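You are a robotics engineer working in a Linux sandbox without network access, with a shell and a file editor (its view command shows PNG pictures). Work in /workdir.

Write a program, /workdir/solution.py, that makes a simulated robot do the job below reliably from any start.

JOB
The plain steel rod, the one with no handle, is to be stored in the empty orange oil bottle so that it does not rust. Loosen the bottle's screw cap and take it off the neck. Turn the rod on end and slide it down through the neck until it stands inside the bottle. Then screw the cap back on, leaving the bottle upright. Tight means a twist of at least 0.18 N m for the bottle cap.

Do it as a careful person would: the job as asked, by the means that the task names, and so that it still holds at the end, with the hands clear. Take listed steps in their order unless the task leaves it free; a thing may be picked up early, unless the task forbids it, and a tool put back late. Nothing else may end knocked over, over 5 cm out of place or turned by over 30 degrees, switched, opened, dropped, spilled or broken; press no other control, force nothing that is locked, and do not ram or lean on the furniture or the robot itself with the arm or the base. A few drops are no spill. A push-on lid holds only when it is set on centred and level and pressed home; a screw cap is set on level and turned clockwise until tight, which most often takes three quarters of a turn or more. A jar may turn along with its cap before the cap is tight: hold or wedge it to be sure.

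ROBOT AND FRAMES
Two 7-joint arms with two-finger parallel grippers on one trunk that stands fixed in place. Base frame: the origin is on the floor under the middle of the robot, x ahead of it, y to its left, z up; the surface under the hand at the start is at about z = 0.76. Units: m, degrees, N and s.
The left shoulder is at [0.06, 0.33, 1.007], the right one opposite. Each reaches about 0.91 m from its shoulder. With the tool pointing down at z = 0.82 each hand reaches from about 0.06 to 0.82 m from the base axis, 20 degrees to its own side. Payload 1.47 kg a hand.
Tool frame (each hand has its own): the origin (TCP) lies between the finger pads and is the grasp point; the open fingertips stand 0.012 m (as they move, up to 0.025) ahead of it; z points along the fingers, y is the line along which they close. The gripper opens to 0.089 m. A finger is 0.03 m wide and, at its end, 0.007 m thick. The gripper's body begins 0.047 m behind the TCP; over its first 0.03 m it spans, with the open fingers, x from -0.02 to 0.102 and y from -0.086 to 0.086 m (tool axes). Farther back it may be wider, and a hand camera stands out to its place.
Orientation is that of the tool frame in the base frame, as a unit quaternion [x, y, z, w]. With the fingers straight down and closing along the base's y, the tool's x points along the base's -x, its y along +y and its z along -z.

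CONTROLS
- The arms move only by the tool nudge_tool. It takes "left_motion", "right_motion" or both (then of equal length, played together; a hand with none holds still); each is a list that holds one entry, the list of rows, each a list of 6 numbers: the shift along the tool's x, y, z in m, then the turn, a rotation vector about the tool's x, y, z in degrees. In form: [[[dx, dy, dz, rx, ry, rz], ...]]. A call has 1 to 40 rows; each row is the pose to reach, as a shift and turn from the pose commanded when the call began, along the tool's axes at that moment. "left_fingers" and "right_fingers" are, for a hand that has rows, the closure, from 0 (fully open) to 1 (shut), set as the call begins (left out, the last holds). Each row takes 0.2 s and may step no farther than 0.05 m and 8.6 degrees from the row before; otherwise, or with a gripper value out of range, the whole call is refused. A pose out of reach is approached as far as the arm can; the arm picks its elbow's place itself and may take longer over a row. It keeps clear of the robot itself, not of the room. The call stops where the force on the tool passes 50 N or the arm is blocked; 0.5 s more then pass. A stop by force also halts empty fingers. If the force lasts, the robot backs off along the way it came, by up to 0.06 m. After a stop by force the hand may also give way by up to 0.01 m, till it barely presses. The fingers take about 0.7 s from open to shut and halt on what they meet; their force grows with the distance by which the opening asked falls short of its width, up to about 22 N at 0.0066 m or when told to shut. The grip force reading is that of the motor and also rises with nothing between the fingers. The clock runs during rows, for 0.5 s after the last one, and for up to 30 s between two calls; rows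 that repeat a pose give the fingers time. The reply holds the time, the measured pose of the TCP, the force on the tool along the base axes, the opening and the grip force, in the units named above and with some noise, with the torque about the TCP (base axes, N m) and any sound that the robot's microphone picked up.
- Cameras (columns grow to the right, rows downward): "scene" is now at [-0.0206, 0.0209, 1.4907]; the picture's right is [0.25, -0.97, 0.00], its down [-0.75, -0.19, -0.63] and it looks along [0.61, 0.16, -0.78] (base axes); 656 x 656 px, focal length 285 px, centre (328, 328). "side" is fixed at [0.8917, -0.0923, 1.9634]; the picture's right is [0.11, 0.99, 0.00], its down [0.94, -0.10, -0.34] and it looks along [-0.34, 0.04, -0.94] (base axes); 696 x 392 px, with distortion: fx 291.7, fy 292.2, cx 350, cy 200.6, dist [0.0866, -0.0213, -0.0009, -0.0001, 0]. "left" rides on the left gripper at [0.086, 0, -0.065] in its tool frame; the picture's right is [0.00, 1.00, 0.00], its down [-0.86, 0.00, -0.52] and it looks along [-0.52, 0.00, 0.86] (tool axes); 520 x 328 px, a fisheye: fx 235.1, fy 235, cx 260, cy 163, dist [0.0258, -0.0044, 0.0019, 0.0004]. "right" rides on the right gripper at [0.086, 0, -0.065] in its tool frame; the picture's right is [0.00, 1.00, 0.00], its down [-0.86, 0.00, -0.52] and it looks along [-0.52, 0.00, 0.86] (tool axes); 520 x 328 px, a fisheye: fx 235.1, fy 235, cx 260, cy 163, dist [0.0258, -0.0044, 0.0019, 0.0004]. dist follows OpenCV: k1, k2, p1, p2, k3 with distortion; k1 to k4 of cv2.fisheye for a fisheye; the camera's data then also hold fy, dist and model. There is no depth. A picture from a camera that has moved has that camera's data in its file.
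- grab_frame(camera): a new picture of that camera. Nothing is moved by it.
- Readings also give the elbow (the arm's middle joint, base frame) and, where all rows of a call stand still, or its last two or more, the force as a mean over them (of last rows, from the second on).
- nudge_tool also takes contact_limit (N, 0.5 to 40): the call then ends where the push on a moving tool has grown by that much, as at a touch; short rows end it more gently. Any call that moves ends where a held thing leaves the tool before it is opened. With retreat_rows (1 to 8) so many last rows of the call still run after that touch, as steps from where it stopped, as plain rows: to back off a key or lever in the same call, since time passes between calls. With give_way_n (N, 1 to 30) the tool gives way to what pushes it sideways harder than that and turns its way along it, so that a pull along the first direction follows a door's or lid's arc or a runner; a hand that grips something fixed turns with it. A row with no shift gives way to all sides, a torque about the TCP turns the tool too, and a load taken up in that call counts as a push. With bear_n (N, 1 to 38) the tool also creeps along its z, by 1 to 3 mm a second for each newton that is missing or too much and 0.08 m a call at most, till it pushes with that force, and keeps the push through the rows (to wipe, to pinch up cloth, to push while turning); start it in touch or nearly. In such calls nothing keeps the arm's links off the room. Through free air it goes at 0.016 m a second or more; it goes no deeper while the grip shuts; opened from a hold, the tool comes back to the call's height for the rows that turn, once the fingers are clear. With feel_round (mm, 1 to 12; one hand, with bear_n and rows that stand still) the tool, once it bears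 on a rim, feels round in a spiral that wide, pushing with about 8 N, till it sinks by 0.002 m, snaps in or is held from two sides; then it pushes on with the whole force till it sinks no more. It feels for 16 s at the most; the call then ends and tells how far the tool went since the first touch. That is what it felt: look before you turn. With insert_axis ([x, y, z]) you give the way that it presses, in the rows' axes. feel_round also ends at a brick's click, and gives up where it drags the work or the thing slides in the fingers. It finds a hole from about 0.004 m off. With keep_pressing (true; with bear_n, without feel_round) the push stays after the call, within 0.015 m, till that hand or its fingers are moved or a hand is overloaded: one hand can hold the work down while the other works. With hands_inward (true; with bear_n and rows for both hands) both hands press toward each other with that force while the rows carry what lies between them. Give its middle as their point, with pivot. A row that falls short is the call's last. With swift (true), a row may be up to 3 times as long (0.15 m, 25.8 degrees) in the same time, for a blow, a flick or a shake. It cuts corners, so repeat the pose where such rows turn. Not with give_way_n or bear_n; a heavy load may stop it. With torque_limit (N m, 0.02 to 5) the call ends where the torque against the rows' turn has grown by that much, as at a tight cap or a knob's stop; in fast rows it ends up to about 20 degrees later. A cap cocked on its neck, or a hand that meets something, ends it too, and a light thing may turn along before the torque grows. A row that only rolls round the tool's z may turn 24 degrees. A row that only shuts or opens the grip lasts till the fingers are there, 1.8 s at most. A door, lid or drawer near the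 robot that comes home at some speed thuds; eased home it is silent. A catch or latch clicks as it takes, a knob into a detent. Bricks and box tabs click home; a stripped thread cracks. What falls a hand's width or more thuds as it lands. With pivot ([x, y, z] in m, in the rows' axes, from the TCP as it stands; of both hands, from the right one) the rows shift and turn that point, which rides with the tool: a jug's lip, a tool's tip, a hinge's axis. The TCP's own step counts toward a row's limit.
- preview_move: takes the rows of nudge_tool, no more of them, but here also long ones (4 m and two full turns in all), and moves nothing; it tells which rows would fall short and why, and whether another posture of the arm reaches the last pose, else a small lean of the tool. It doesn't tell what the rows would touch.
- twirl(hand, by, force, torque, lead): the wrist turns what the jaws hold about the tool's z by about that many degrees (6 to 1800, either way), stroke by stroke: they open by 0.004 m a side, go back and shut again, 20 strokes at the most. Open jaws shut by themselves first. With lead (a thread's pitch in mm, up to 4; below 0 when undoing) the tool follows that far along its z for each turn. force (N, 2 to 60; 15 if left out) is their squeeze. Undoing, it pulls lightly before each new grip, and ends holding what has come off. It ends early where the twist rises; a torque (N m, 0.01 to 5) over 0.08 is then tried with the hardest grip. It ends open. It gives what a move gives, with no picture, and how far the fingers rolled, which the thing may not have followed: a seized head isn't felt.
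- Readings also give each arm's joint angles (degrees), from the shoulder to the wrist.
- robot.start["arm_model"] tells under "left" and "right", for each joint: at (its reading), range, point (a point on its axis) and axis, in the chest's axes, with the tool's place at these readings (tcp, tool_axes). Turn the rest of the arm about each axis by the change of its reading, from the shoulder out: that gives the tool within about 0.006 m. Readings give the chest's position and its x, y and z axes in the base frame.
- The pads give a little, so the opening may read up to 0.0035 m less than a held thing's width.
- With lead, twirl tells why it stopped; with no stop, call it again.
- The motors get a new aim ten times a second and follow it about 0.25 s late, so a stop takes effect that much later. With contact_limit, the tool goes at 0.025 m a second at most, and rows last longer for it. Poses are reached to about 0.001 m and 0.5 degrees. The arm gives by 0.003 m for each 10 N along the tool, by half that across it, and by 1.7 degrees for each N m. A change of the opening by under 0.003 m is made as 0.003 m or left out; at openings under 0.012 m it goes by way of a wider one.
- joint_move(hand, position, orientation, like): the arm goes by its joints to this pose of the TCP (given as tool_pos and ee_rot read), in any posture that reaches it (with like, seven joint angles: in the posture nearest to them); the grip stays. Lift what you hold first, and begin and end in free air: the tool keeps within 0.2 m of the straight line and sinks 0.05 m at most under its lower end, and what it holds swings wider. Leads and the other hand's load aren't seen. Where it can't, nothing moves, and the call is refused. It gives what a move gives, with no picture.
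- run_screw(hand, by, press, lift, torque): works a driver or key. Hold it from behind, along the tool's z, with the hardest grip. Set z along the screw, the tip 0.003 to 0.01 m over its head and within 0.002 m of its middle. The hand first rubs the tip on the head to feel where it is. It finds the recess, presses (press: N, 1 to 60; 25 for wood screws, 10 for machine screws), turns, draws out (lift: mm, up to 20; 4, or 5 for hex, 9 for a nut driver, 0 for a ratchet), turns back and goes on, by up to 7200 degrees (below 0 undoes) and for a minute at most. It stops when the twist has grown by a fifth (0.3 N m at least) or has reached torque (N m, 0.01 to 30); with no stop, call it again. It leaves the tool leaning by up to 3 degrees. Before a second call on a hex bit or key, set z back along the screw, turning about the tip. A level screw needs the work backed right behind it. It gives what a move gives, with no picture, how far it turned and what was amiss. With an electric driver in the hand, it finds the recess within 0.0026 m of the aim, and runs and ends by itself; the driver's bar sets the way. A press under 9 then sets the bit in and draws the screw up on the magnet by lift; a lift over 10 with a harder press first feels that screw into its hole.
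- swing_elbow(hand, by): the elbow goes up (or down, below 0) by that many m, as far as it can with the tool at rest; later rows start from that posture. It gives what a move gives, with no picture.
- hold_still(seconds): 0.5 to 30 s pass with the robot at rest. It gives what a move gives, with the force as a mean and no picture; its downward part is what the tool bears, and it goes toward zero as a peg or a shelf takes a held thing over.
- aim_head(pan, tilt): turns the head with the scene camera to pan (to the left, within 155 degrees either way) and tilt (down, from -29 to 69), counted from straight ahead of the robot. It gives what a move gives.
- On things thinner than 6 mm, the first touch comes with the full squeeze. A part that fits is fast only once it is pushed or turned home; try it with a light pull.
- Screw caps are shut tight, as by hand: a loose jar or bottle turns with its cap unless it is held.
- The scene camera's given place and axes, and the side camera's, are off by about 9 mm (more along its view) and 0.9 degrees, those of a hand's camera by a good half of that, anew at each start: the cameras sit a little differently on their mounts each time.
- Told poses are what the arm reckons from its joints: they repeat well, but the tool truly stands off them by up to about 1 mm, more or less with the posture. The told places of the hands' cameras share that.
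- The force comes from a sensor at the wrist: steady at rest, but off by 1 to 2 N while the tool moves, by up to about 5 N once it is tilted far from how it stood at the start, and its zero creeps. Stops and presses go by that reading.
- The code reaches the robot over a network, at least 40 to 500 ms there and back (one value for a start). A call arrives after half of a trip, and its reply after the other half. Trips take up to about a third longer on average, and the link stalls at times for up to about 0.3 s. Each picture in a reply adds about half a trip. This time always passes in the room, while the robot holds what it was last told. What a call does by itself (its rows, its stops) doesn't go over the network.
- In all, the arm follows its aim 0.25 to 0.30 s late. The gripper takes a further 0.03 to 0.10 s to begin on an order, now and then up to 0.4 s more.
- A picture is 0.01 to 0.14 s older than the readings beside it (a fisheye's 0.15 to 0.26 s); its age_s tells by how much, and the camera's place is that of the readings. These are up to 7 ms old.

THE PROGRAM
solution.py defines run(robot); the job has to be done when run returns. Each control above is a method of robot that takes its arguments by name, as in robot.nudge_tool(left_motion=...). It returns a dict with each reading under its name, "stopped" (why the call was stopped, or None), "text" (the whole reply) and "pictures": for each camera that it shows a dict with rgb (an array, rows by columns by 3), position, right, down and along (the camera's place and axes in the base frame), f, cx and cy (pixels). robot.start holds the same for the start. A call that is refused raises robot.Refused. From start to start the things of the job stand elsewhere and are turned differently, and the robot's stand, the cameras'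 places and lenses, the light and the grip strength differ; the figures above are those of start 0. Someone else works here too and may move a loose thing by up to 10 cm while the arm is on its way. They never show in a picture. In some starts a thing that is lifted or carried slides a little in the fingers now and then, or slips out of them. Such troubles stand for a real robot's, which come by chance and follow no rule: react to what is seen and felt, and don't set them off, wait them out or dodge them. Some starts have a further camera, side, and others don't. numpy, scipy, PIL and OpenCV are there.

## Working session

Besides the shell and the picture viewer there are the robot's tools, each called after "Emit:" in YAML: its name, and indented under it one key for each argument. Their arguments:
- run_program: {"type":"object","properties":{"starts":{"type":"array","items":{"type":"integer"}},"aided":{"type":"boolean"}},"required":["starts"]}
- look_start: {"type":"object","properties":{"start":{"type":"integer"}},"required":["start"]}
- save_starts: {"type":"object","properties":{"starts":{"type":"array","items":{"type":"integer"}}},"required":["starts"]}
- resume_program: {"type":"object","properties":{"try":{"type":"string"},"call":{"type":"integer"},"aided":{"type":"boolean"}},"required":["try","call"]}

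Start 0 reads:
t: 0.0
left_tool_pos: [0.2939, 0.2576, 1.203]
left_ee_rot: [0.0, 1.0, 0.0, 0.0]
left_contact_force: [0.0, 0.0, 0.0]
left_ft_torque: [0.0, 0.0, 0.0]
left_width: 0.0887
left_grip_force: 0.0
left_joint angles: [57.3, -41.3, -19.3, 108.8, -13.4, 110.4, -142.2]
left_elbow: [-0.01, 0.4709, 1.2597]
right_tool_pos: [0.5497, -0.3301, 1.0963]
right_ee_rot: [0.0, 1.0, 0.0, 0.001]
right_contact_force: [0.0, 0.0, 0.0]
right_ft_torque: [0.0, 0.0, 0.0]
right_width: 0.0887
right_grip_force: 0.0
right_joint angles: [108.0, -36.1, -80.3, 90.6, -35.7, 95.2, -153.8]
right_elbow: [0.16, -0.4711, 1.249]
chest position: [0.0001, 0.0001, 1.0069]
chest axes: [[1.0, 0.0, 0.0], [0.0, 1.0, 0.0], [0.0, 0.0, 1.0]]
head pan, tilt: [14.4, 51.1]
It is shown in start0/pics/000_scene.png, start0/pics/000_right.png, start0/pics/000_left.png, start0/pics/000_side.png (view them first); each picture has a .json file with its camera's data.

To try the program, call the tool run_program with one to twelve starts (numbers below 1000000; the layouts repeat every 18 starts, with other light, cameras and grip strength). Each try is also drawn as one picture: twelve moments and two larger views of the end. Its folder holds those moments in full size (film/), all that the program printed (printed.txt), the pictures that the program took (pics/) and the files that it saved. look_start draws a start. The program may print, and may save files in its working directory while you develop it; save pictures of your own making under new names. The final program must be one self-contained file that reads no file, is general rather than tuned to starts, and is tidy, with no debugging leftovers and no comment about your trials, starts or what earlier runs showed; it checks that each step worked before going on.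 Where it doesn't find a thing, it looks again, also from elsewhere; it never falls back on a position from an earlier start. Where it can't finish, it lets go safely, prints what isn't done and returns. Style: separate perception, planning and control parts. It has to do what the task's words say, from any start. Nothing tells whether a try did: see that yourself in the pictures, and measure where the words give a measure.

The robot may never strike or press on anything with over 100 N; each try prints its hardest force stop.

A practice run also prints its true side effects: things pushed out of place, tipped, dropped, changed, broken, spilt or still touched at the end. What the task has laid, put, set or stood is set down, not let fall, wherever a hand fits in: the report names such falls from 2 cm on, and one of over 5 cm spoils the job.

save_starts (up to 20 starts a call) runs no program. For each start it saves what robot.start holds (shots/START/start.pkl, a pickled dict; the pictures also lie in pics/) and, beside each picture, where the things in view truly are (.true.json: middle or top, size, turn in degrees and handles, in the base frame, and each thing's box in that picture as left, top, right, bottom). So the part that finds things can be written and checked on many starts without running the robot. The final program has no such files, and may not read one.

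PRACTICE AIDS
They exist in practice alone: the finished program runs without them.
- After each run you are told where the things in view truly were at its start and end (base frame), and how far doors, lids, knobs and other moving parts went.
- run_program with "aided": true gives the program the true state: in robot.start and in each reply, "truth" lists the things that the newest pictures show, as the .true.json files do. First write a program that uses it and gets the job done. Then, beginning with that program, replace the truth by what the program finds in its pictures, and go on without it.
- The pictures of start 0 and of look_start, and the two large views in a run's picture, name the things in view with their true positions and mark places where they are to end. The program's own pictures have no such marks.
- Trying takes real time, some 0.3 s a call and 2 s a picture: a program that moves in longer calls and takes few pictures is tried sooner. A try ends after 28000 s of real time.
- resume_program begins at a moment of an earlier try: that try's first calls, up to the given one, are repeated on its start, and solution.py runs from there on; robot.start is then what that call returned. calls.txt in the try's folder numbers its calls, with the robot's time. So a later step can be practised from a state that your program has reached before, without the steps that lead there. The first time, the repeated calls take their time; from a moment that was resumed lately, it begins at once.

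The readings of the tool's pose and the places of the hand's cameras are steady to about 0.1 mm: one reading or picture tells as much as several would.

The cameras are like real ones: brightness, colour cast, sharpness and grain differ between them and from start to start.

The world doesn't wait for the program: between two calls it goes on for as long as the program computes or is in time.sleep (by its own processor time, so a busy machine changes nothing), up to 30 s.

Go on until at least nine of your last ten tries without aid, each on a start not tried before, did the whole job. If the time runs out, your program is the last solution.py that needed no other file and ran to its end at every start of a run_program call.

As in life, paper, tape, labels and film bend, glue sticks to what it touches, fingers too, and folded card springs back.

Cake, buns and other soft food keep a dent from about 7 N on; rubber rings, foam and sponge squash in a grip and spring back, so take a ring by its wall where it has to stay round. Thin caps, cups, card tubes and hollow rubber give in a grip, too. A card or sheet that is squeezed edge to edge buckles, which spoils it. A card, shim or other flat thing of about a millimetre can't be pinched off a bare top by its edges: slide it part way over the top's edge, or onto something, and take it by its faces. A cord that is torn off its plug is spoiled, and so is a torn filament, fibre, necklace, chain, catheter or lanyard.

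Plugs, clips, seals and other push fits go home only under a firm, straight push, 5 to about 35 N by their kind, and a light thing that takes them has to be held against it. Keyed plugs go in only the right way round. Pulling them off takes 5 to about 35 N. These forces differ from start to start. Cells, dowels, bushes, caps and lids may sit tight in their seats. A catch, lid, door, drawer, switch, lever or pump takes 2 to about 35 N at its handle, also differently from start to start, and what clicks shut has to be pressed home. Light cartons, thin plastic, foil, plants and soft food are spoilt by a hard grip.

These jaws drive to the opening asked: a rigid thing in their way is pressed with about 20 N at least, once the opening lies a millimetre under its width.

```bash
cd /workdir && ls -laR . | head -60 && cat start0/pics/*.json && nproc && free -g && python3 -c "import cv2, numpy, scipy; print(cv2.__version__, numpy.__version__, scipy.__version__)"
```

```text
.:
total 16
drwxr-xr-x  4 agent agent 4096 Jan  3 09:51 .
drwxr-xr-x 22 root  root  4096 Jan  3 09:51 ..
drwxr-xr-x  2 agent agent 4096 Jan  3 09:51 pics
drwxr-xr-x  3 agent agent 4096 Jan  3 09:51 start0

./pics:
total 8
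drwxr-xr-x 2 agent agent 4096 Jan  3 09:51 .
drwxr-xr-x 4 agent agent 4096 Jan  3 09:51 ..

./start0:
total 12
drwxr-xr-x 3 agent agent 4096 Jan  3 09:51 .
drwxr-xr-x 4 agent agent 4096 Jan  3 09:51 ..
drwxr-xr-x 2 agent agent 4096 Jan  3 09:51 pics

./start0/pics:
total 1676
drwxr-xr-x 2 agent agent   4096 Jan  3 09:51 .
drwxr-xr-x 3 agent agent   4096 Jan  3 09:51 ..
-rw-r--r-- 1 agent agent    272 Jan  1  1970 000_left.json
-rw-r--r-- 1 agent agent 275765 Jan  1  1970 000_left.png
-rw-r--r-- 1 agent agent    270 Jan  1  1970 000_right.json
-rw-r--r-- 1 agent agent 329960 Jan  1  1970 000_right.png
-rw-r--r-- 1 agent agent    198 Jan  1  1970 000_scene.json
-rw-r--r-- 1 agent agent 639577 Jan  1  1970 000_scene.png
-rw-r--r-- 1 agent agent    278 Jan  1  1970 000_side.json
-rw-r--r-- 1 agent agent 434667 Jan  1  1970 000_side.png
{"position": [0.2075, 0.2566, 1.2668], "right": [0.002, 1.0, -0.0001], "down": [0.8571, -0.0017, 0.5151], "along": [0.5151, -0.0011, -0.8571], "f": 235.1, "cx": 260.0, "cy": 163.0, "fy": 235.0, "dist": [0.0258, -0.0044, 0.0019, 0.0004], "model": "fisheye", "age_s": 0.253}{"position": [0.4622, -0.3305, 1.1618], "right": [0.0016, 1.0, -0.0004], "down": [0.856, -0.0011, 0.517], "along": [0.517, -0.0012, -0.856], "f": 235.1, "cx": 260.0, "cy": 163.0, "fy": 235.0, "dist": [0.0258, -0.0044, 0.0019, 0.0004], "model": "fisheye", "age_s": 0.202}{"position": [-0.0206, 0.0209, 1.4907], "right": [0.2488, -0.9686, 0.0], "down": [-0.7537, -0.1936, -0.628], "along": [0.6083, 0.1563, -0.7782], "f": 284.6, "cx": 328.0, "cy": 328.0, "age_s": 0.022}{"position": [0.8917, -0.0923, 1.9634], "right": [0.1072, 0.9942, 0.0], "down": [0.9356, -0.1008, -0.3383], "along": [-0.3363, 0.0362, -0.9411], "f": 291.7, "cx": 350.0, "cy": 200.6, "fy": 292.2, "dist": [0.0866, -0.0213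, -0.0009, -0.0001, 0], "model": "radial", "age_s": 0.035}2
               total        used        free      shared  buff/cache   available
Mem:               3           0           3           0           0           3
Swap:              0           0           0
4.12.0 2.3.5 1.16.1
```

View /workdir/start0/pics/000_scene.png

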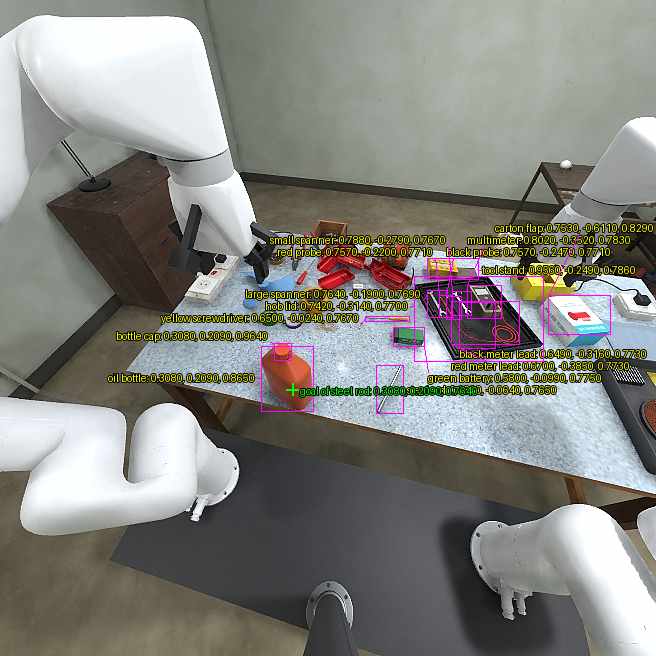

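View /workdir/start0/pics/000_right.png

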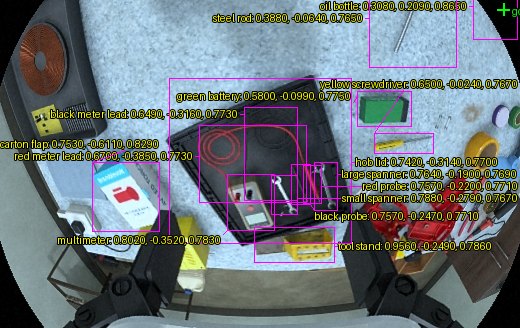

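View /workdir/start0/pics/000_left.png

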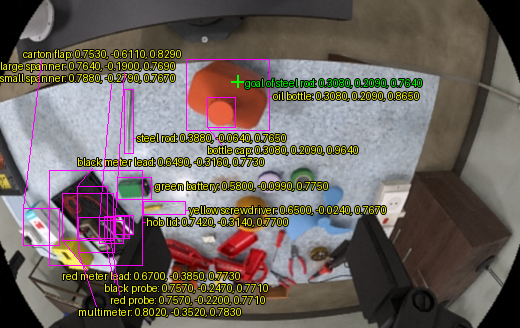

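View /workdir/start0/pics/000_side.png

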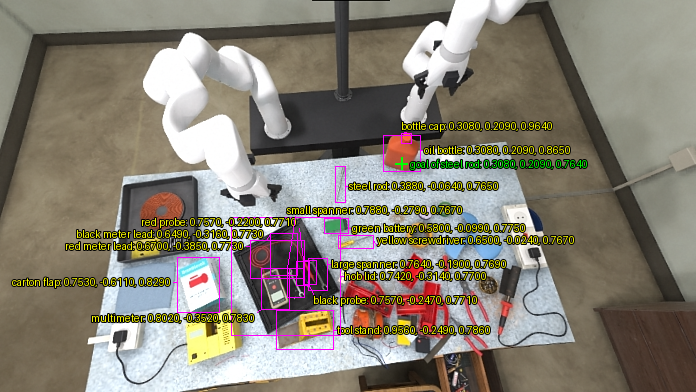

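Emit:
save_starts:
  starts: [0,1,2,3,4,5,6,7,8,9,10,11,12,13,14,15,16,17]

```text
shots/0: start.pkl, pics/000_scene.true.json, pics/000_right.true.json, pics/000_left.true.json, pics/000_side.true.json
start 1: the simulator could not run this start; take another
shots/2: start.pkl, pics/000_scene.true.json, pics/000_right.true.json, pics/000_left.true.json, pics/000_side.true.json
shots/3: start.pkl, pics/000_scene.true.json, pics/000_right.true.json, pics/000_left.true.json, pics/000_side.true.json
shots/4: start.pkl, pics/000_scene.true.json, pics/000_right.true.json, pics/000_left.true.json, pics/000_side.true.json
shots/5: start.pkl, pics/000_scene.true.json, pics/000_right.true.json, pics/000_left.true.json, pics/000_side.true.json
shots/6: start.pkl, pics/000_scene.true.json, pics/000_right.true.json, pics/000_left.true.json, pics/000_side.true.json
shots/7: start.pkl, pics/000_scene.true.json, pics/000_right.true.json, pics/000_left.true.json, pics/000_side.true.json
shots/8: start.pkl, pics/000_scene.true.json, pics/000_right.true.json, pics/000_left.true.json, pics/000_side.true.json
shots/9: start.pkl, pics/000_scene.true.json, pics/000_right.true.json, pics/000_left.true.json, pics/000_side.true.json
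shots/10: start.pkl, pics/000_scene.true.json, pics/000_right.true.json, pics/000_left.true.json, pics/000_side.true.json
shots/11: start.pkl, pics/000_scene.true.json, pics/000_right.true.json, pics/000_left.true.json, pics/000_side.true.json
shots/12: start.pkl, pics/000_scene.true.json, pics/000_right.true.json, pics/000_left.true.json, pics/000_side.true.json
shots/13: start.pkl, pics/000_scene.true.json, pics/000_right.true.json, pics/000_left.true.json, pics/000_side.true.json
shots/14: start.pkl, pics/000_scene.true.json, pics/000_right.true.json, pics/000_left.true.json, pics/000_side.true.json
shots/15: start.pkl, pics/000_scene.true.json, pics/000_right.true.json, pics/000_left.true.json, pics/000_side.true.json
shots/16: start.pkl, pics/000_scene.true.json, pics/000_right.true.json, pics/000_left.true.json, pics/000_side.true.json
shots/17: start.pkl, pics/000_scene.true.json, pics/000_right.true.json, pics/000_left.true.json, pics/000_side.true.json
```

```bash
cd /workdir && ls shots/0 shots/0/pics && cat shots/0/pics/000_scene.true.json | head -80; python3 -c "
import pickle
s=pickle.load(open('shots/0/start.pkl','rb'))
for k,v in s.items():
    if k=='pictures':
        for c,p in v.items(): print(c,{a:(b if a!='rgb' else b.shape) for a,b in p.items()})
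    else: print(k,':',v)
"
```

```text
shots/0:
pics
start.pkl

shots/0/pics:
000_left.json
000_left.png
000_left.true.json
000_right.json
000_right.png
000_right.true.json
000_scene.json
000_scene.png
000_scene.true.json
000_side.json
000_side.png
000_side.true.json
{"time_s": 0.0, "things": [{"name": "oil bottle", "centre": [0.308, 0.209, 0.865], "size": [0.124, 0.075, 0.211], "yaw": -113.0, "tilt": 0, "foot_top_z": [0.76, 0.97], "box": [261, 346, 313, 411]}, {"name": "steel rod", "centre": [0.388, -0.064, 0.765], "size": [0.173, 0.01, 0.01], "yaw": -17.0, "tilt": 1, "foot_top_z": [0.759, 0.771], "box": [376, 365, 403, 413]}, {"name": "bottle orange", "top": [0.308, 0.209, 0.764], "size": [0.089, 0.053], "yaw": -113.0}, {"name": "tool stand", "centre": [0.956, -0.249, 0.786], "size": [0.207, 0.108, 0.052], "yaw": 90.0, "tilt": 0, "foot_top_z": [0.76, 0.812], "box": [427, 258, 478, 279]}, {"name": "bottle cap", "centre": [0.308, 0.209, 0.964], "size": [0.035, 0.035, 0.02], "yaw": -113.0, "tilt": 0, "foot_top_z": [0.954, 0.974], "box": [274, 343, 291, 360]}, {"name": "black meter lead", "centre": [0.649, -0.316, 0.773], "corners": [[0.602, -0.341, 0.767], [0.754, -0.354, 0.817], [0.708, -0.27, 0.769], [0.605, -0.277, 0.767]], "top_z": 0.827, "box": [459, 302, 495, 348]}, {"name": "red meter lead", "centre": [0.67, -0.385, 0.773], "corners": [[0.625, -0.293, 0.772], [0.656, -0.451, 0.767], [0.762, -0.379, 0.817], [0.708, -0.243, 0.769]], "top_z": 0.827, "box": [451, 301, 519, 344]}, {"name": "hob lid", "centre": [0.742, -0.314, 0.77], "size": [0.3, 0.34, 0.019], "yaw": 113.0, "tilt": 0, "foot_top_z": [0.76, 0.779], "box": [414, 276, 543, 361]}, {"name": "black probe", "centre": [0.757, -0.247, 0.771], "size": [0.108, 0.013, 0.015], "yaw": 24.0, "tilt": 30, "foot_top_z":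 [0.759, 0.783], "box": [446, 296, 461, 319]}, {"name": "red probe", "centre": [0.757, -0.22, 0.771], "size": [0.108, 0.013, 0.015], "yaw": 24.0, "tilt": 30, "foot_top_z": [0.759, 0.783], "box": [439, 295, 452, 317]}, {"name": "green battery", "centre": [0.58, -0.099, 0.775], "size": [0.095, 0.044, 0.03], "yaw": 95.0, "tilt": 0, "foot_top_z": [0.76, 0.79], "box": [393, 327, 424, 346]}, {"name": "multimeter", "centre": [0.802, -0.352, 0.783], "size": [0.065, 0.136, 0.036], "yaw": -72.0, "tilt": 0, "foot_top_z": [0.765, 0.801], "box": [467, 285, 501, 318]}, {"name": "small spanner", "centre": [0.788, -0.279, 0.767], "size": [0.12, 0.021, 0.004], "yaw": -155.0, "tilt": 0, "foot_top_z": [0.765, 0.769], "box": [452, 291, 471, 315]}, {"name": "large spanner", "centre": [0.764, -0.19, 0.769], "size": [0.137, 0.024, 0.004], "yaw": -158.0, "tilt": 13, "foot_top_z": [0.765, 0.774], "box": [427, 290, 446, 317]}, {"name": "carton flap", "centre": [0.753, -0.611, 0.829], "handles": [[0.736, -0.563, 0.829]], "moves": "turns", "axis": [0.94, 0.34, 0.0], "pivot": [0.772, -0.662, 0.829], "now": -0.0, "shut_open": [0.0, 150.0], "box": [548, 295, 610, 334]}, {"name": "yellow screwdriver", "centre": [0.65, -0.024, 0.767], "size": [0.15, 0.014, 0.016], "yaw": 102.0, "tilt": 30, "foot_top_z": [0.757, 0.777], "box": [365, 316, 409, 321]}]}stopped : None
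text : t: 0.0
left_tool_pos: [0.2939, 0.2576, 1.203]
left_ee_rot: [0.0, 1.0, 0.0, 0.0]
left_contact_force: [0.0, 0.0, 0.0]
left_ft_torque: [0.0, 0.0, 0.0]
left_width: 0.0887
left_grip_force: 0.0
left_joint angles: [57.3, -41.3, -19.3, 108.8, -13.4, 110.4, -142.2]
left_elbow: [-0.01, 0.4709, 1.2597]
right_tool_pos: [0.5497, -0.3301, 1.0963]
right_ee_rot: [0.0, 1.0, 0.0, 0.001]
right_contact_force: [0.0, 0.0, 0.0]
right_ft_torque: [0.0, 0.0, 0.0]
right_width: 0.0887
right_grip_force: 0.0
right_joint angles: [108.0, -36.1, -80.3, 90.6, -35.7, 95.2, -153.8]
right_elbow: [0.16, -0.4711, 1.249]
chest position: [0.0001, 0.0001, 1.0069]
chest axes: [[1.0, 0.0, 0.0], [0.0, 1.0, 0.0], [0.0, 0.0, 1.0]]
head pan, tilt: [14.4, 51.1]
t : 0.0
left_tool_pos : [0.2939, 0.2576, 1.203]
left_ee_rot : [0.0, 1.0, 0.0, 0.0]
left_contact_force : [0.0, 0.0, 0.0]
left_ft_torque : [0.0, 0.0, 0.0]
left_width : 0.0887
left_grip_force : 0.0
left_joint angles : [57.3, -41.3, -19.3, 108.8, -13.4, 110.4, -142.2]
left_elbow : [-0.01, 0.4709, 1.2597]
right_tool_pos : [0.5497, -0.3301, 1.0963]
right_ee_rot : [0.0, 1.0, 0.0, 0.001]
right_contact_force : [0.0, 0.0, 0.0]
right_ft_torque : [0.0, 0.0, 0.0]
right_width : 0.0887
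right_grip_force : 0.0
right_joint angles : [108.0, -36.1, -80.3, 90.6, -35.7, 95.2, -153.8]
right_elbow : [0.16, -0.4711, 1.249]
chest position : [0.0001, 0.0001, 1.0069]
chest axes : [[1.0, 0.0, 0.0], [0.0, 1.0, 0.0], [0.0, 0.0, 1.0]]
head pan, tilt : [14.4, 51.1]
scene {'position': array([-0.0206,  0.0209,  1.4907]), 'right': array([ 0.2488, -0.9686,  0.    ]), 'down': array([-0.7537, -0.1936, -0.628 ]), 'along': array([ 0.6083,  0.1563, -0.7782]), 'f': 284.6, 'cx': 328.0, 'cy': 328.0, 'age_s': 0.022, 'rgb': (656, 656, 3)}
right {'position': array([ 0.4622, -0.3305,  1.1618]), 'right': array([ 1.6e-03,  1.0e+00, -4.0e-04]), 'down': array([ 0.856 , -0.0011,  0.517 ]), 'along': array([ 0.517 , -0.0012, -0.856 ]), 'f': 235.1, 'cx': 260.0, 'cy': 163.0, 'fy': 235.0, 'dist': array([ 0.0258, -0.0044,  0.0019,  0.0004]), 'model': 'fisheye', 'age_s': 0.202, 'rgb': (328, 520, 3)}
left {'position': array([0.2075, 0.2566, 1.2668]), 'right': array([ 2.e-03,  1.e+00, -1.e-04]), 'down': array([ 0.8571, -0.0017,  0.5151]), 'along': array([ 0.5151, -0.0011, -0.8571]), 'f': 235.1, 'cx': 260.0, 'cy': 163.0, 'fy': 235.0, 'dist': array([ 0.0258, -0.0044,  0.0019,  0.0004]), 'model': 'fisheye', 'age_s': 0.253, 'rgb': (328, 520, 3)}
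side {'position': array([ 0.8917, -0.0923,  1.9634]), 'right': array([0.1072, 0.9942, 0.    ]), 'down': array([ 0.9356, -0.1008, -0.3383]), 'along': array([-0.3363,  0.0362, -0.9411]), 'f': 291.7, 'cx': 350.0, 'cy': 200.6, 'fy': 292.2, 'dist': array([ 0.0866, -0.0213, -0.0009, -0.0001,  0.    ]), 'model': 'radial', 'age_s': 0.035, 'rgb': (392, 696, 3)}
arm_model : {'left': {'at': [57.25, -41.27, -19.25, 108.76, -13.4, 110.41, -142.22], 'range': [[-175.0, 175.0], [-116.0, 118.0], [-175.0, 175.0], [-3.0, 181.0], [-175.0, 175.0], [-95.0, 178.0], [-175.0, 175.0]], 'point': [[0.06, 0.33, 0.0], [0.06, 0.33, 0.0], [-0.0445, 0.4926, 0.2202], [-0.0098, 0.4706, 0.2529], [0.2342, 0.3041, 0.4428], [0.2342, 0.3041, 0.4428], [0.2941, 0.2575, 0.3457]], 'axis': [[0.0, 0.0, -1.0], [0.8411, 0.5409, 0.0], [0.3568, -0.5548, -0.7516], [0.66, 0.7191, -0.2175], [-0.7408, 0.5746, -0.348], [0.613, 0.7901, -0.0003], [0.0008, -0.0002, 1.0]], 'slides': [False, False, False, False, False, False, False], 'tcp': [0.294, 0.2576, 0.1959], 'tool_axes': [[-1.0, 0.0004, 0.0008], [0.0004, 1.0, 0.0002], [-0.0008, 0.0002, -1.0]]}, 'right': {'at': [108.02, -36.13, -80.27, 90.57, -35.73, 95.19, -153.77], 'range': [[-175.0, 175.0], [-116.0, 118.0], [-175.0, 175.0], [-3.0, 181.0], [-175.0, 175.0], [-95.0, 178.0], [-175.0, 175.0]], 'point': [[0.06, -0.33, 0.0], [0.06, -0.33, 0.0], [0.1134, -0.4943, 0.2367], [0.1604, -0.4715, 0.2419], [0.4812, -0.3638, 0.3359], [0.4812, -0.3638, 0.3359], [0.5495, -0.3302, 0.239]], 'axis': [[0.0, 0.0, 1.0], [-0.951, -0.3093, 0.0], [0.1823, -0.5607, 0.8077], [-0.4069, 0.7048, 0.5811], [0.8932, 0.4401, 0.0916], [-0.442, 0.897, -0.0006], [0.0013, 0.0, -1.0]], 'slides': [False, False, False, False, False, False, False], 'tcp': [0.5497, -0.3302, 0.0892], 'tool_axes': [[-1.0, 0.0, -0.0013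], [0.0, 1.0, 0.0], [0.0013, 0.0, -1.0]]}}
```

```bash
cd /workdir && cat > tools_summ.py <<'E'
import pickle, json, glob, os, sys
import numpy as np
for d in sorted(glob.glob('shots/*'), key=lambda s:int(s.split('/')[1])):
    s=pickle.load(open(d+'/start.pkl','rb'))
    T={}
    for f in glob.glob(d+'/pics/*.true.json'):
        for t in json.load(open(f))['things']: T[t['name']]=t
    print(d, list(s['pictures']), 'L',s['left_tool_pos'],s['left_ee_rot'],'R',s['right_tool_pos'],s['right_ee_rot'], 'head',s['head pan, tilt'], 'chest', s['chest position'], 'cam', s['pictures']['scene']['position'], s['pictures']['scene']['f'], s['pictures']['scene']['rgb'].shape, s['pictures']['left']['f'], s['pictures']['left']['rgb'].shape,s['pictures']['left'].get('model'))
    for n in ['oil bottle','bottle cap','steel rod']:
        t=T.get(n)
        print('    ',n,{k:v for k,v in t.items() if k not in('name','box')} if t else None)
    print('    ',[n for n in T if n not in ['oil bottle','bottle cap','steel rod']])
E
python3 tools_summ.py
```

```text
shots/0 ['scene', 'right', 'left', 'side'] L [0.2939, 0.2576, 1.203] [0.0, 1.0, 0.0, 0.0] R [0.5497, -0.3301, 1.0963] [0.0, 1.0, 0.0, 0.001] head [14.4, 51.1] chest [0.0001, 0.0001, 1.0069] cam [-0.0206  0.0209  1.4907] 284.6 (656, 656, 3) 235.1 (328, 520, 3) fisheye
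     oil bottle {'centre': [0.308, 0.209, 0.865], 'size': [0.124, 0.075, 0.211], 'yaw': -113.0, 'tilt': 0, 'foot_top_z': [0.76, 0.97]}
     bottle cap {'centre': [0.308, 0.209, 0.964], 'size': [0.035, 0.035, 0.02], 'yaw': -113.0, 'tilt': 0, 'foot_top_z': [0.954, 0.974]}
     steel rod {'centre': [0.388, -0.064, 0.765], 'size': [0.173, 0.01, 0.01], 'yaw': -17.0, 'tilt': 1, 'foot_top_z': [0.759, 0.771]}
     ['bottle orange', 'tool stand', 'black meter lead', 'red meter lead', 'hob lid', 'black probe', 'red probe', 'green battery', 'multimeter', 'small spanner', 'large spanner', 'carton flap', 'yellow screwdriver']
shots/2 ['scene', 'right', 'left', 'side'] L [0.317, 0.2299, 1.175] [0.0, 1.0, 0.0, 0.0] R [0.3837, -0.0781, 1.1364] [-0.001, 1.0, 0.001, 0.0] head [12.2, 62.5] chest [0.0, -0.0001, 1.0071] cam [-0.034   0.0147  1.4754] 252.3 (656, 656, 3) 235.1 (328, 520, 3) fisheye
     oil bottle {'centre': [0.389, 0.083, 0.865], 'size': [0.124, 0.075, 0.211], 'yaw': 49.0, 'tilt': 0, 'foot_top_z': [0.76, 0.97]}
     bottle cap {'centre': [0.389, 0.083, 0.964], 'size': [0.035, 0.035, 0.02], 'yaw': 49.0, 'tilt': 0, 'foot_top_z': [0.954, 0.974]}
     steel rod {'centre': [0.288, -0.057, 0.765], 'size': [0.173, 0.01, 0.01], 'yaw': 177.0, 'tilt': 1, 'foot_top_z': [0.759, 0.771]}
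     ['tool stand', 'green battery', 'glass fuse', 'yellow screwdriver', 'spirit pad tin']
shots/3 ['scene', 'right', 'left', 'side'] L [0.3219, 0.2236, 1.1932] [0.0, 1.0, 0.0, 0.0] R [0.3815, -0.0891, 1.1083] [0.001, 1.0, 0.0, -0.001] head [16.9, 53.5] chest [0.0001, -0.0, 1.0071] cam [-0.0243  0.0236  1.4872] 273.9 (656, 656, 3) 235.1 (328, 520, 3) fisheye
     oil bottle {'centre': [0.441, 0.128, 0.865], 'size': [0.124, 0.075, 0.211], 'yaw': 34.0, 'tilt': 0, 'foot_top_z': [0.76, 0.97]}
     bottle cap {'centre': [0.441, 0.128, 0.964], 'size': [0.035, 0.035, 0.02], 'yaw': 34.0, 'tilt': 0, 'foot_top_z': [0.954, 0.974]}
     steel rod {'centre': [0.318, -0.095, 0.765], 'size': [0.173, 0.01, 0.01], 'yaw': 90.0, 'tilt': 1, 'foot_top_z': [0.759, 0.771]}
     ['tool stand', 'green battery', 'yellow screwdriver']
shots/4 ['scene', 'right', 'left', 'side'] L [0.3194, 0.0254, 1.1661] [0.0, 1.0, 0.0, 0.0] R [0.3118, -0.2375, 1.2023] [0.0, 1.0, 0.0, 0.0] head [-0.6, 47.3] chest [-0.0002, -0.0, 1.0071] cam [-1.3900e-02 -8.0000e-04  1.4965e+00] 244.7 (656, 656, 3) 235.1 (328, 520, 3) fisheye
     oil bottle {'centre': [0.349, -0.047, 0.865], 'size': [0.124, 0.075, 0.211], 'yaw': -39.0, 'tilt': 0, 'foot_top_z': [0.76, 0.97]}
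     bottle cap {'centre': [0.349, -0.047, 0.964], 'size': [0.035, 0.035, 0.02], 'yaw': -39.0, 'tilt': 0, 'foot_top_z': [0.954, 0.974]}
     steel rod {'centre': [0.415, -0.272, 0.765], 'size': [0.173, 0.01, 0.01], 'yaw': 1.0, 'tilt': 1, 'foot_top_z': [0.759, 0.771]}
     ['tool stand']
shots/5 ['scene', 'right', 'left', 'side'] L [0.3999, 0.3774, 1.155] [0.0, 1.0, 0.0, 0.0] R [0.3192, -0.0262, 1.1705] [-0.001, 1.0, 0.0, 0.0] head [0.9, 49.4] chest [-0.0001, 0.0002, 1.007] cam [-1.6200e-02  1.4000e-03  1.4932e+00] 321.5 (656, 656, 3) 235.1 (328, 520, 3) fisheye
     oil bottle {'centre': [0.441, 0.265, 0.865], 'size': [0.124, 0.075, 0.211], 'yaw': -96.0, 'tilt': 0, 'foot_top_z': [0.76, 0.97]}
     bottle cap {'centre': [0.441, 0.265, 0.964], 'size': [0.035, 0.035, 0.02], 'yaw': -96.0, 'tilt': 0, 'foot_top_z': [0.954, 0.974]}
     steel rod {'centre': [0.344, -0.287, 0.765], 'size': [0.173, 0.01, 0.01], 'yaw': -149.0, 'tilt': 1, 'foot_top_z': [0.759, 0.771]}
     ['tool stand', 'insulating tape', 'spirit pad tin']
shots/6 ['scene', 'right', 'left', 'side'] L [0.385, 0.0696, 1.1913] [0.0, 1.0, 0.0, 0.0] R [0.4041, -0.2262, 1.1041] [0.0, 1.0, 0.0, 0.001] head [-14.2, 43.6] chest [-0.0001, 0.0002, 1.0069] cam [-0.0131 -0.0224  1.5021] 272.5 (656, 656, 3) 235.1 (328, 520, 3) fisheye
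     oil bottle {'centre': [0.473, -0.034, 0.865], 'size': [0.124, 0.075, 0.211], 'yaw': -1.0, 'tilt': 0, 'foot_top_z': [0.76, 0.97]}
     bottle cap {'centre': [0.473, -0.034, 0.964], 'size': [0.035, 0.035, 0.02], 'yaw': -1.0, 'tilt': 0, 'foot_top_z': [0.954, 0.974]}
     steel rod {'centre': [0.389, -0.257, 0.765], 'size': [0.173, 0.01, 0.01], 'yaw': 107.0, 'tilt': 1, 'foot_top_z': [0.759, 0.771]}
     ['tool stand', 'green battery', 'black meter lead']
shots/7 ['scene', 'right', 'left', 'side'] L [0.388, 0.0521, 1.0812] [0.0, 1.0, 0.0, -0.001] R [0.3328, -0.3216, 1.1446] [0.0, 1.0, 0.0, 0.0] head [-1.4, 60.5] chest [-0.0, 0.0001, 1.0071] cam [-0.0297 -0.0018  1.4778] 252.1 (656, 656, 3) 235.1 (328, 520, 3) fisheye
     oil bottle {'centre': [0.388, -0.147, 0.865], 'size': [0.124, 0.075, 0.211], 'yaw': 101.0, 'tilt': 0, 'foot_top_z': [0.76, 0.97]}
     bottle cap {'centre': [0.388, -0.147, 0.964], 'size': [0.035, 0.035, 0.02], 'yaw': 101.0, 'tilt': 0, 'foot_top_z': [0.954, 0.974]}
     steel rod {'centre': [0.278, -0.079, 0.765], 'size': [0.173, 0.01, 0.01], 'yaw': -88.0, 'tilt': 1, 'foot_top_z': [0.759, 0.771]}
     ['tool stand', 'spirit pad tin', 'green battery', 'tape roll', 'insulating tape', 'yellow screwdriver']
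shots/8 ['scene', 'right', 'left', 'side'] L [0.3925, 0.0052, 1.132] [-0.001, 1.0, 0.0, 0.002] R [0.3457, -0.3078, 1.1392] [0.0, 1.0, 0.001, -0.001] head [-29.0, 65.2] chest [0.0002, -0.0002, 1.0069] cam [-0.0445 -0.0319  1.4721] 246.3 (656, 656, 3) 235.1 (328, 520, 3) fisheye
     oil bottle {'centre': [0.285, -0.048, 0.865], 'size': [0.124, 0.075, 0.211], 'yaw': -157.0, 'tilt': 0, 'foot_top_z': [0.76, 0.97]}
     bottle cap {'centre': [0.285, -0.048, 0.964], 'size': [0.035, 0.035, 0.02], 'yaw': -157.0, 'tilt': 0, 'foot_top_z': [0.954, 0.974]}
     steel rod {'centre': [0.4, -0.379, 0.765], 'size': [0.173, 0.01, 0.01], 'yaw': -118.0, 'tilt': 1, 'foot_top_z': [0.759, 0.771]}
     ['tool stand', 'glass fuse', 'green battery', 'yellow screwdriver', 'spirit pad tin', 'black meter lead', 'tape roll']
shots/9 ['scene', 'right', 'left', 'side'] L [0.4243, 0.4709, 1.1391] [0.0, 1.0, -0.001, -0.001] R [0.5495, -0.3302, 1.14] [0.0, 1.0, 0.0, 0.0] head [9.4, 50.2] chest [0.0, 0.0001, 1.0072] cam [-0.0181  0.0139  1.4921] 267.5 (656, 656, 3) 235.1 (328, 520, 3) fisheye
     oil bottle {'centre': [0.319, 0.222, 0.865], 'size': [0.124, 0.075, 0.211], 'yaw': -73.0, 'tilt': 0, 'foot_top_z': [0.76, 0.97]}
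     bottle cap {'centre': [0.319, 0.222, 0.964], 'size': [0.035, 0.035, 0.02], 'yaw': -73.0, 'tilt': 0, 'foot_top_z': [0.954, 0.974]}
     steel rod {'centre': [0.412, -0.057, 0.765], 'size': [0.173, 0.01, 0.01], 'yaw': 68.0, 'tilt': 1, 'foot_top_z': [0.759, 0.771]}
     ['bottle orange', 'tool stand', 'black meter lead', 'black meter plug', 'red meter lead', 'insulating tape', 'hob lid', 'black probe', 'green battery', 'red probe', 'spirit pad tin', 'multimeter', 'small spanner']
shots/10 ['scene', 'right', 'left', 'side'] L [0.3833, 0.2593, 1.1016] [-0.001, 1.0, 0.0, 0.0] R [0.3203, -0.0174, 1.21] [0.0, 1.0, 0.001, -0.001] head [19.2, 59.3] chest [0.0001, 0.0, 1.0072] cam [-0.0321  0.0244  1.4794] 247.2 (656, 656, 3) 235.1 (328, 520, 3) fisheye
     oil bottle {'centre': [0.332, 0.145, 0.865], 'size': [0.124, 0.075, 0.211], 'yaw': 11.0, 'tilt': 0, 'foot_top_z': [0.76, 0.97]}
     bottle cap {'centre': [0.332, 0.145, 0.964], 'size': [0.035, 0.035, 0.02], 'yaw': 11.0, 'tilt': 0, 'foot_top_z': [0.954, 0.974]}
     steel rod {'centre': [0.482, -0.055, 0.765], 'size': [0.173, 0.01, 0.01], 'yaw': -8.0, 'tilt': 1, 'foot_top_z': [0.759, 0.771]}
     ['tool stand', 'spirit pad tin', 'insulating tape', 'tape roll']
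shots/11 ['scene', 'right', 'left', 'side'] L [0.3582, 0.1583, 1.1549] [0.0, 1.0, 0.0, 0.0] R [0.361, -0.1516, 1.2068] [-0.001, 1.0, 0.0, 0.0] head [-11.5, 59.8] chest [0.0001, -0.0, 1.007] cam [-0.0302 -0.0146  1.4787] 326.0 (656, 656, 3) 235.1 (328, 520, 3) fisheye
     oil bottle {'centre': [0.327, 0.056, 0.865], 'size': [0.124, 0.075, 0.211], 'yaw': -111.0, 'tilt': 0, 'foot_top_z': [0.76, 0.97]}
     bottle cap {'centre': [0.327, 0.056, 0.964], 'size': [0.035, 0.035, 0.02], 'yaw': -111.0, 'tilt': 0, 'foot_top_z': [0.954, 0.974]}
     steel rod {'centre': [0.329, -0.165, 0.765], 'size': [0.173, 0.01, 0.01], 'yaw': 46.0, 'tilt': 1, 'foot_top_z': [0.759, 0.771]}
     ['tool stand']
shots/12 ['scene', 'right', 'left', 'side'] L [0.3665, 0.1381, 1.131] [-0.001, 1.0, 0.001, 0.0] R [0.3549, -0.165, 1.1302] [0.0, 1.0, -0.001, -0.001] head [-6.7, 63.5] chest [0.0001, -0.0002, 1.0071] cam [-0.0343 -0.008   1.4741] 286.1 (656, 656, 3) 235.1 (328, 520, 3) fisheye
     oil bottle {'centre': [0.321, 0.054, 0.865], 'size': [0.124, 0.075, 0.211], 'yaw': -3.0, 'tilt': 0, 'foot_top_z': [0.76, 0.97]}
     bottle cap {'centre': [0.321, 0.054, 0.964], 'size': [0.035, 0.035, 0.02], 'yaw': -3.0, 'tilt': 0, 'foot_top_z': [0.954, 0.974]}
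     steel rod {'centre': [0.368, -0.26, 0.765], 'size': [0.173, 0.01, 0.01], 'yaw': 117.0, 'tilt': 1, 'foot_top_z': [0.759, 0.771]}
     ['tool stand', 'green battery', 'spirit pad tin', 'insulating tape']
shots/13 ['scene', 'right', 'left', 'side'] L [0.3788, 0.266, 1.1971] [0.0, 1.0, 0.0, 0.001] R [0.4606, -0.0456, 1.1285] [0.0, 1.0, 0.0, 0.0] head [-2.0, 63.2] chest [-0.0002, 0.0001, 1.0072] cam [-0.0334 -0.0024  1.4745] 319.1 (656, 656, 3) 235.1 (328, 520, 3) fisheye
     oil bottle {'centre': [0.279, 0.142, 0.865], 'size': [0.124, 0.075, 0.211], 'yaw': 115.0, 'tilt': 0, 'foot_top_z': [0.76, 0.97]}
     bottle cap {'centre': [0.279, 0.142, 0.964], 'size': [0.035, 0.035, 0.02], 'yaw': 115.0, 'tilt': 0, 'foot_top_z': [0.954, 0.974]}
     steel rod {'centre': [0.291, -0.201, 0.765], 'size': [0.173, 0.01, 0.01], 'yaw': -109.0, 'tilt': 1, 'foot_top_z': [0.759, 0.771]}
     ['tool stand', 'green battery', 'glass fuse', 'yellow screwdriver', 'spirit pad tin']
shots/14 ['scene', 'right', 'left', 'side'] L [0.3282, 0.2136, 1.1912] [0.0, 1.0, 0.0, 0.0] R [0.3773, -0.1061, 1.1882] [0.0, 1.0, 0.0, 0.0] head [-8.9, 60.8] chest [0.0002, 0.0001, 1.007] cam [-0.031  -0.0111  1.4774] 285.2 (656, 656, 3) 235.1 (328, 520, 3) fisheye
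     oil bottle {'centre': [0.386, 0.162, 0.865], 'size': [0.124, 0.075, 0.211], 'yaw': 29.0, 'tilt': 0, 'foot_top_z': [0.76, 0.97]}
     bottle cap {'centre': [0.386, 0.162, 0.964], 'size': [0.035, 0.035, 0.02], 'yaw': 29.0, 'tilt': 0, 'foot_top_z': [0.954, 0.974]}
     steel rod {'centre': [0.353, -0.244, 0.765], 'size': [0.173, 0.01, 0.01], 'yaw': 118.0, 'tilt': 1, 'foot_top_z': [0.759, 0.771]}
     ['tool stand', 'green battery']
shots/15 ['scene', 'right', 'left', 'side'] L [0.377, 0.1057, 1.1578] [0.0, 1.0, 0.0, 0.0] R [0.3569, -0.1599, 1.1174] [-0.001, 1.0, -0.001, -0.002] head [-14.6, 47.2] chest [-0.0002, 0.0001, 1.0071] cam [-0.0167 -0.0222  1.4965] 296.8 (656, 656, 3) 235.1 (328, 520, 3) fisheye
     oil bottle {'centre': [0.389, 0.027, 0.865], 'size': [0.124, 0.075, 0.211], 'yaw': -93.0, 'tilt': 0, 'foot_top_z': [0.76, 0.97]}
     bottle cap {'centre': [0.389, 0.027, 0.964], 'size': [0.035, 0.035, 0.02], 'yaw': -93.0, 'tilt': 0, 'foot_top_z': [0.954, 0.974]}
     steel rod {'centre': [0.441, -0.189, 0.765], 'size': [0.173, 0.01, 0.01], 'yaw': 100.0, 'tilt': 1, 'foot_top_z': [0.759, 0.771]}
     ['tool stand', 'green battery']
shots/16 ['scene', 'right', 'left', 'side'] L [0.3814, 0.2616, 1.1282] [0.0, 1.0, -0.001, -0.001] R [0.3744, -0.1145, 1.1473] [-0.001, 1.0, 0.0, 0.0] head [0.5, 62.3] chest [0.0001, -0.0001, 1.0071] cam [-3.2100e-02  6.0000e-04  1.4756e+00] 304.2 (656, 656, 3) 235.1 (328, 520, 3) fisheye
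     oil bottle {'centre': [0.37, 0.11, 0.865], 'size': [0.124, 0.075, 0.211], 'yaw': -89.0, 'tilt': 0, 'foot_top_z': [0.76, 0.97]}
     bottle cap {'centre': [0.37, 0.11, 0.964], 'size': [0.035, 0.035, 0.02], 'yaw': -89.0, 'tilt': 0, 'foot_top_z': [0.954, 0.974]}
     steel rod {'centre': [0.352, -0.161, 0.765], 'size': [0.173, 0.01, 0.01], 'yaw': 151.0, 'tilt': 1, 'foot_top_z': [0.759, 0.771]}
     ['tool stand', 'spirit pad tin', 'insulating tape', 'green battery', 'tape roll', 'glass fuse', 'yellow screwdriver']
shots/17 ['scene', 'right', 'left', 'side'] L [0.3518, 0.2995, 1.116] [0.001, 1.0, 0.0, -0.001] R [0.4609, -0.0412, 1.1345] [0.0, 1.0, 0.0, 0.0] head [5.3, 66.5] chest [-0.0001, -0.0001, 1.007] cam [-0.0383  0.0059  1.4707] 326.9 (656, 656, 3) 235.1 (328, 520, 3) fisheye
     oil bottle {'centre': [0.33, 0.198, 0.865], 'size': [0.124, 0.075, 0.211], 'yaw': -111.0, 'tilt': 0, 'foot_top_z': [0.76, 0.97]}
     bottle cap {'centre': [0.33, 0.198, 0.964], 'size': [0.035, 0.035, 0.02], 'yaw': -111.0, 'tilt': 0, 'foot_top_z': [0.954, 0.974]}
     steel rod {'centre': [0.4, -0.206, 0.765], 'size': [0.173, 0.01, 0.01], 'yaw': 61.0, 'tilt': 1, 'foot_top_z': [0.759, 0.771]}
     ['tool stand', 'green battery', 'spirit pad tin', 'insulating tape', 'yellow screwdriver']
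```

```bash
cd /workdir && cat > tools_mont.py <<'E'
import sys, cv2, numpy as np
def montage(files, out, cols=3, scale=1.0, crop=None, label=True):
    ims=[]
    for f in files:
        im=cv2.imread(f) if isinstance(f,str) else f
        if crop: im=im[crop[1]:crop[3],crop[0]:crop[2]]
        if scale!=1: im=cv2.resize(im,None,fx=scale,fy=scale,interpolation=cv2.INTER_CUBIC if scale>1 else cv2.INTER_AREA)
        im=im.copy()
        if label and isinstance(f,str): cv2.putText(im,f[-34:],(3,12),cv2.FONT_HERSHEY_SIMPLEX,0.4,(0,255,255),1)
        ims.append(im)
    h=max(i.shape[0] for i in ims); w=max(i.shape[1] for i in ims)
    rows=(len(ims)+cols-1)//cols
    M=np.zeros((rows*h,cols*w,3),np.uint8)
    for k,i in enumerate(ims): M[k//cols*h:k//cols*h+i.shape[0],k%cols*w:k%cols*w+i.shape[1]]=i
    cv2.imwrite(out,M)
if __name__=='__main__':
    montage(sys.argv[4:],sys.argv[1],int(sys.argv[2]),float(sys.argv[3]))
E
mkdir -p v; python3 tools_mont.py v/a.png 3 0.9 shots/{0,2,3,4,5,6}/pics/000_scene.png; python3 tools_mont.py v/b.png 3 0.9 shots/{7,8,9,10,11,12}/pics/000_scene.png;python3 tools_mont.py v/c.png 3 0.9 shots/{13,14,15,16,17}/pics/000_scene.png
```

```text
(no output)
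```

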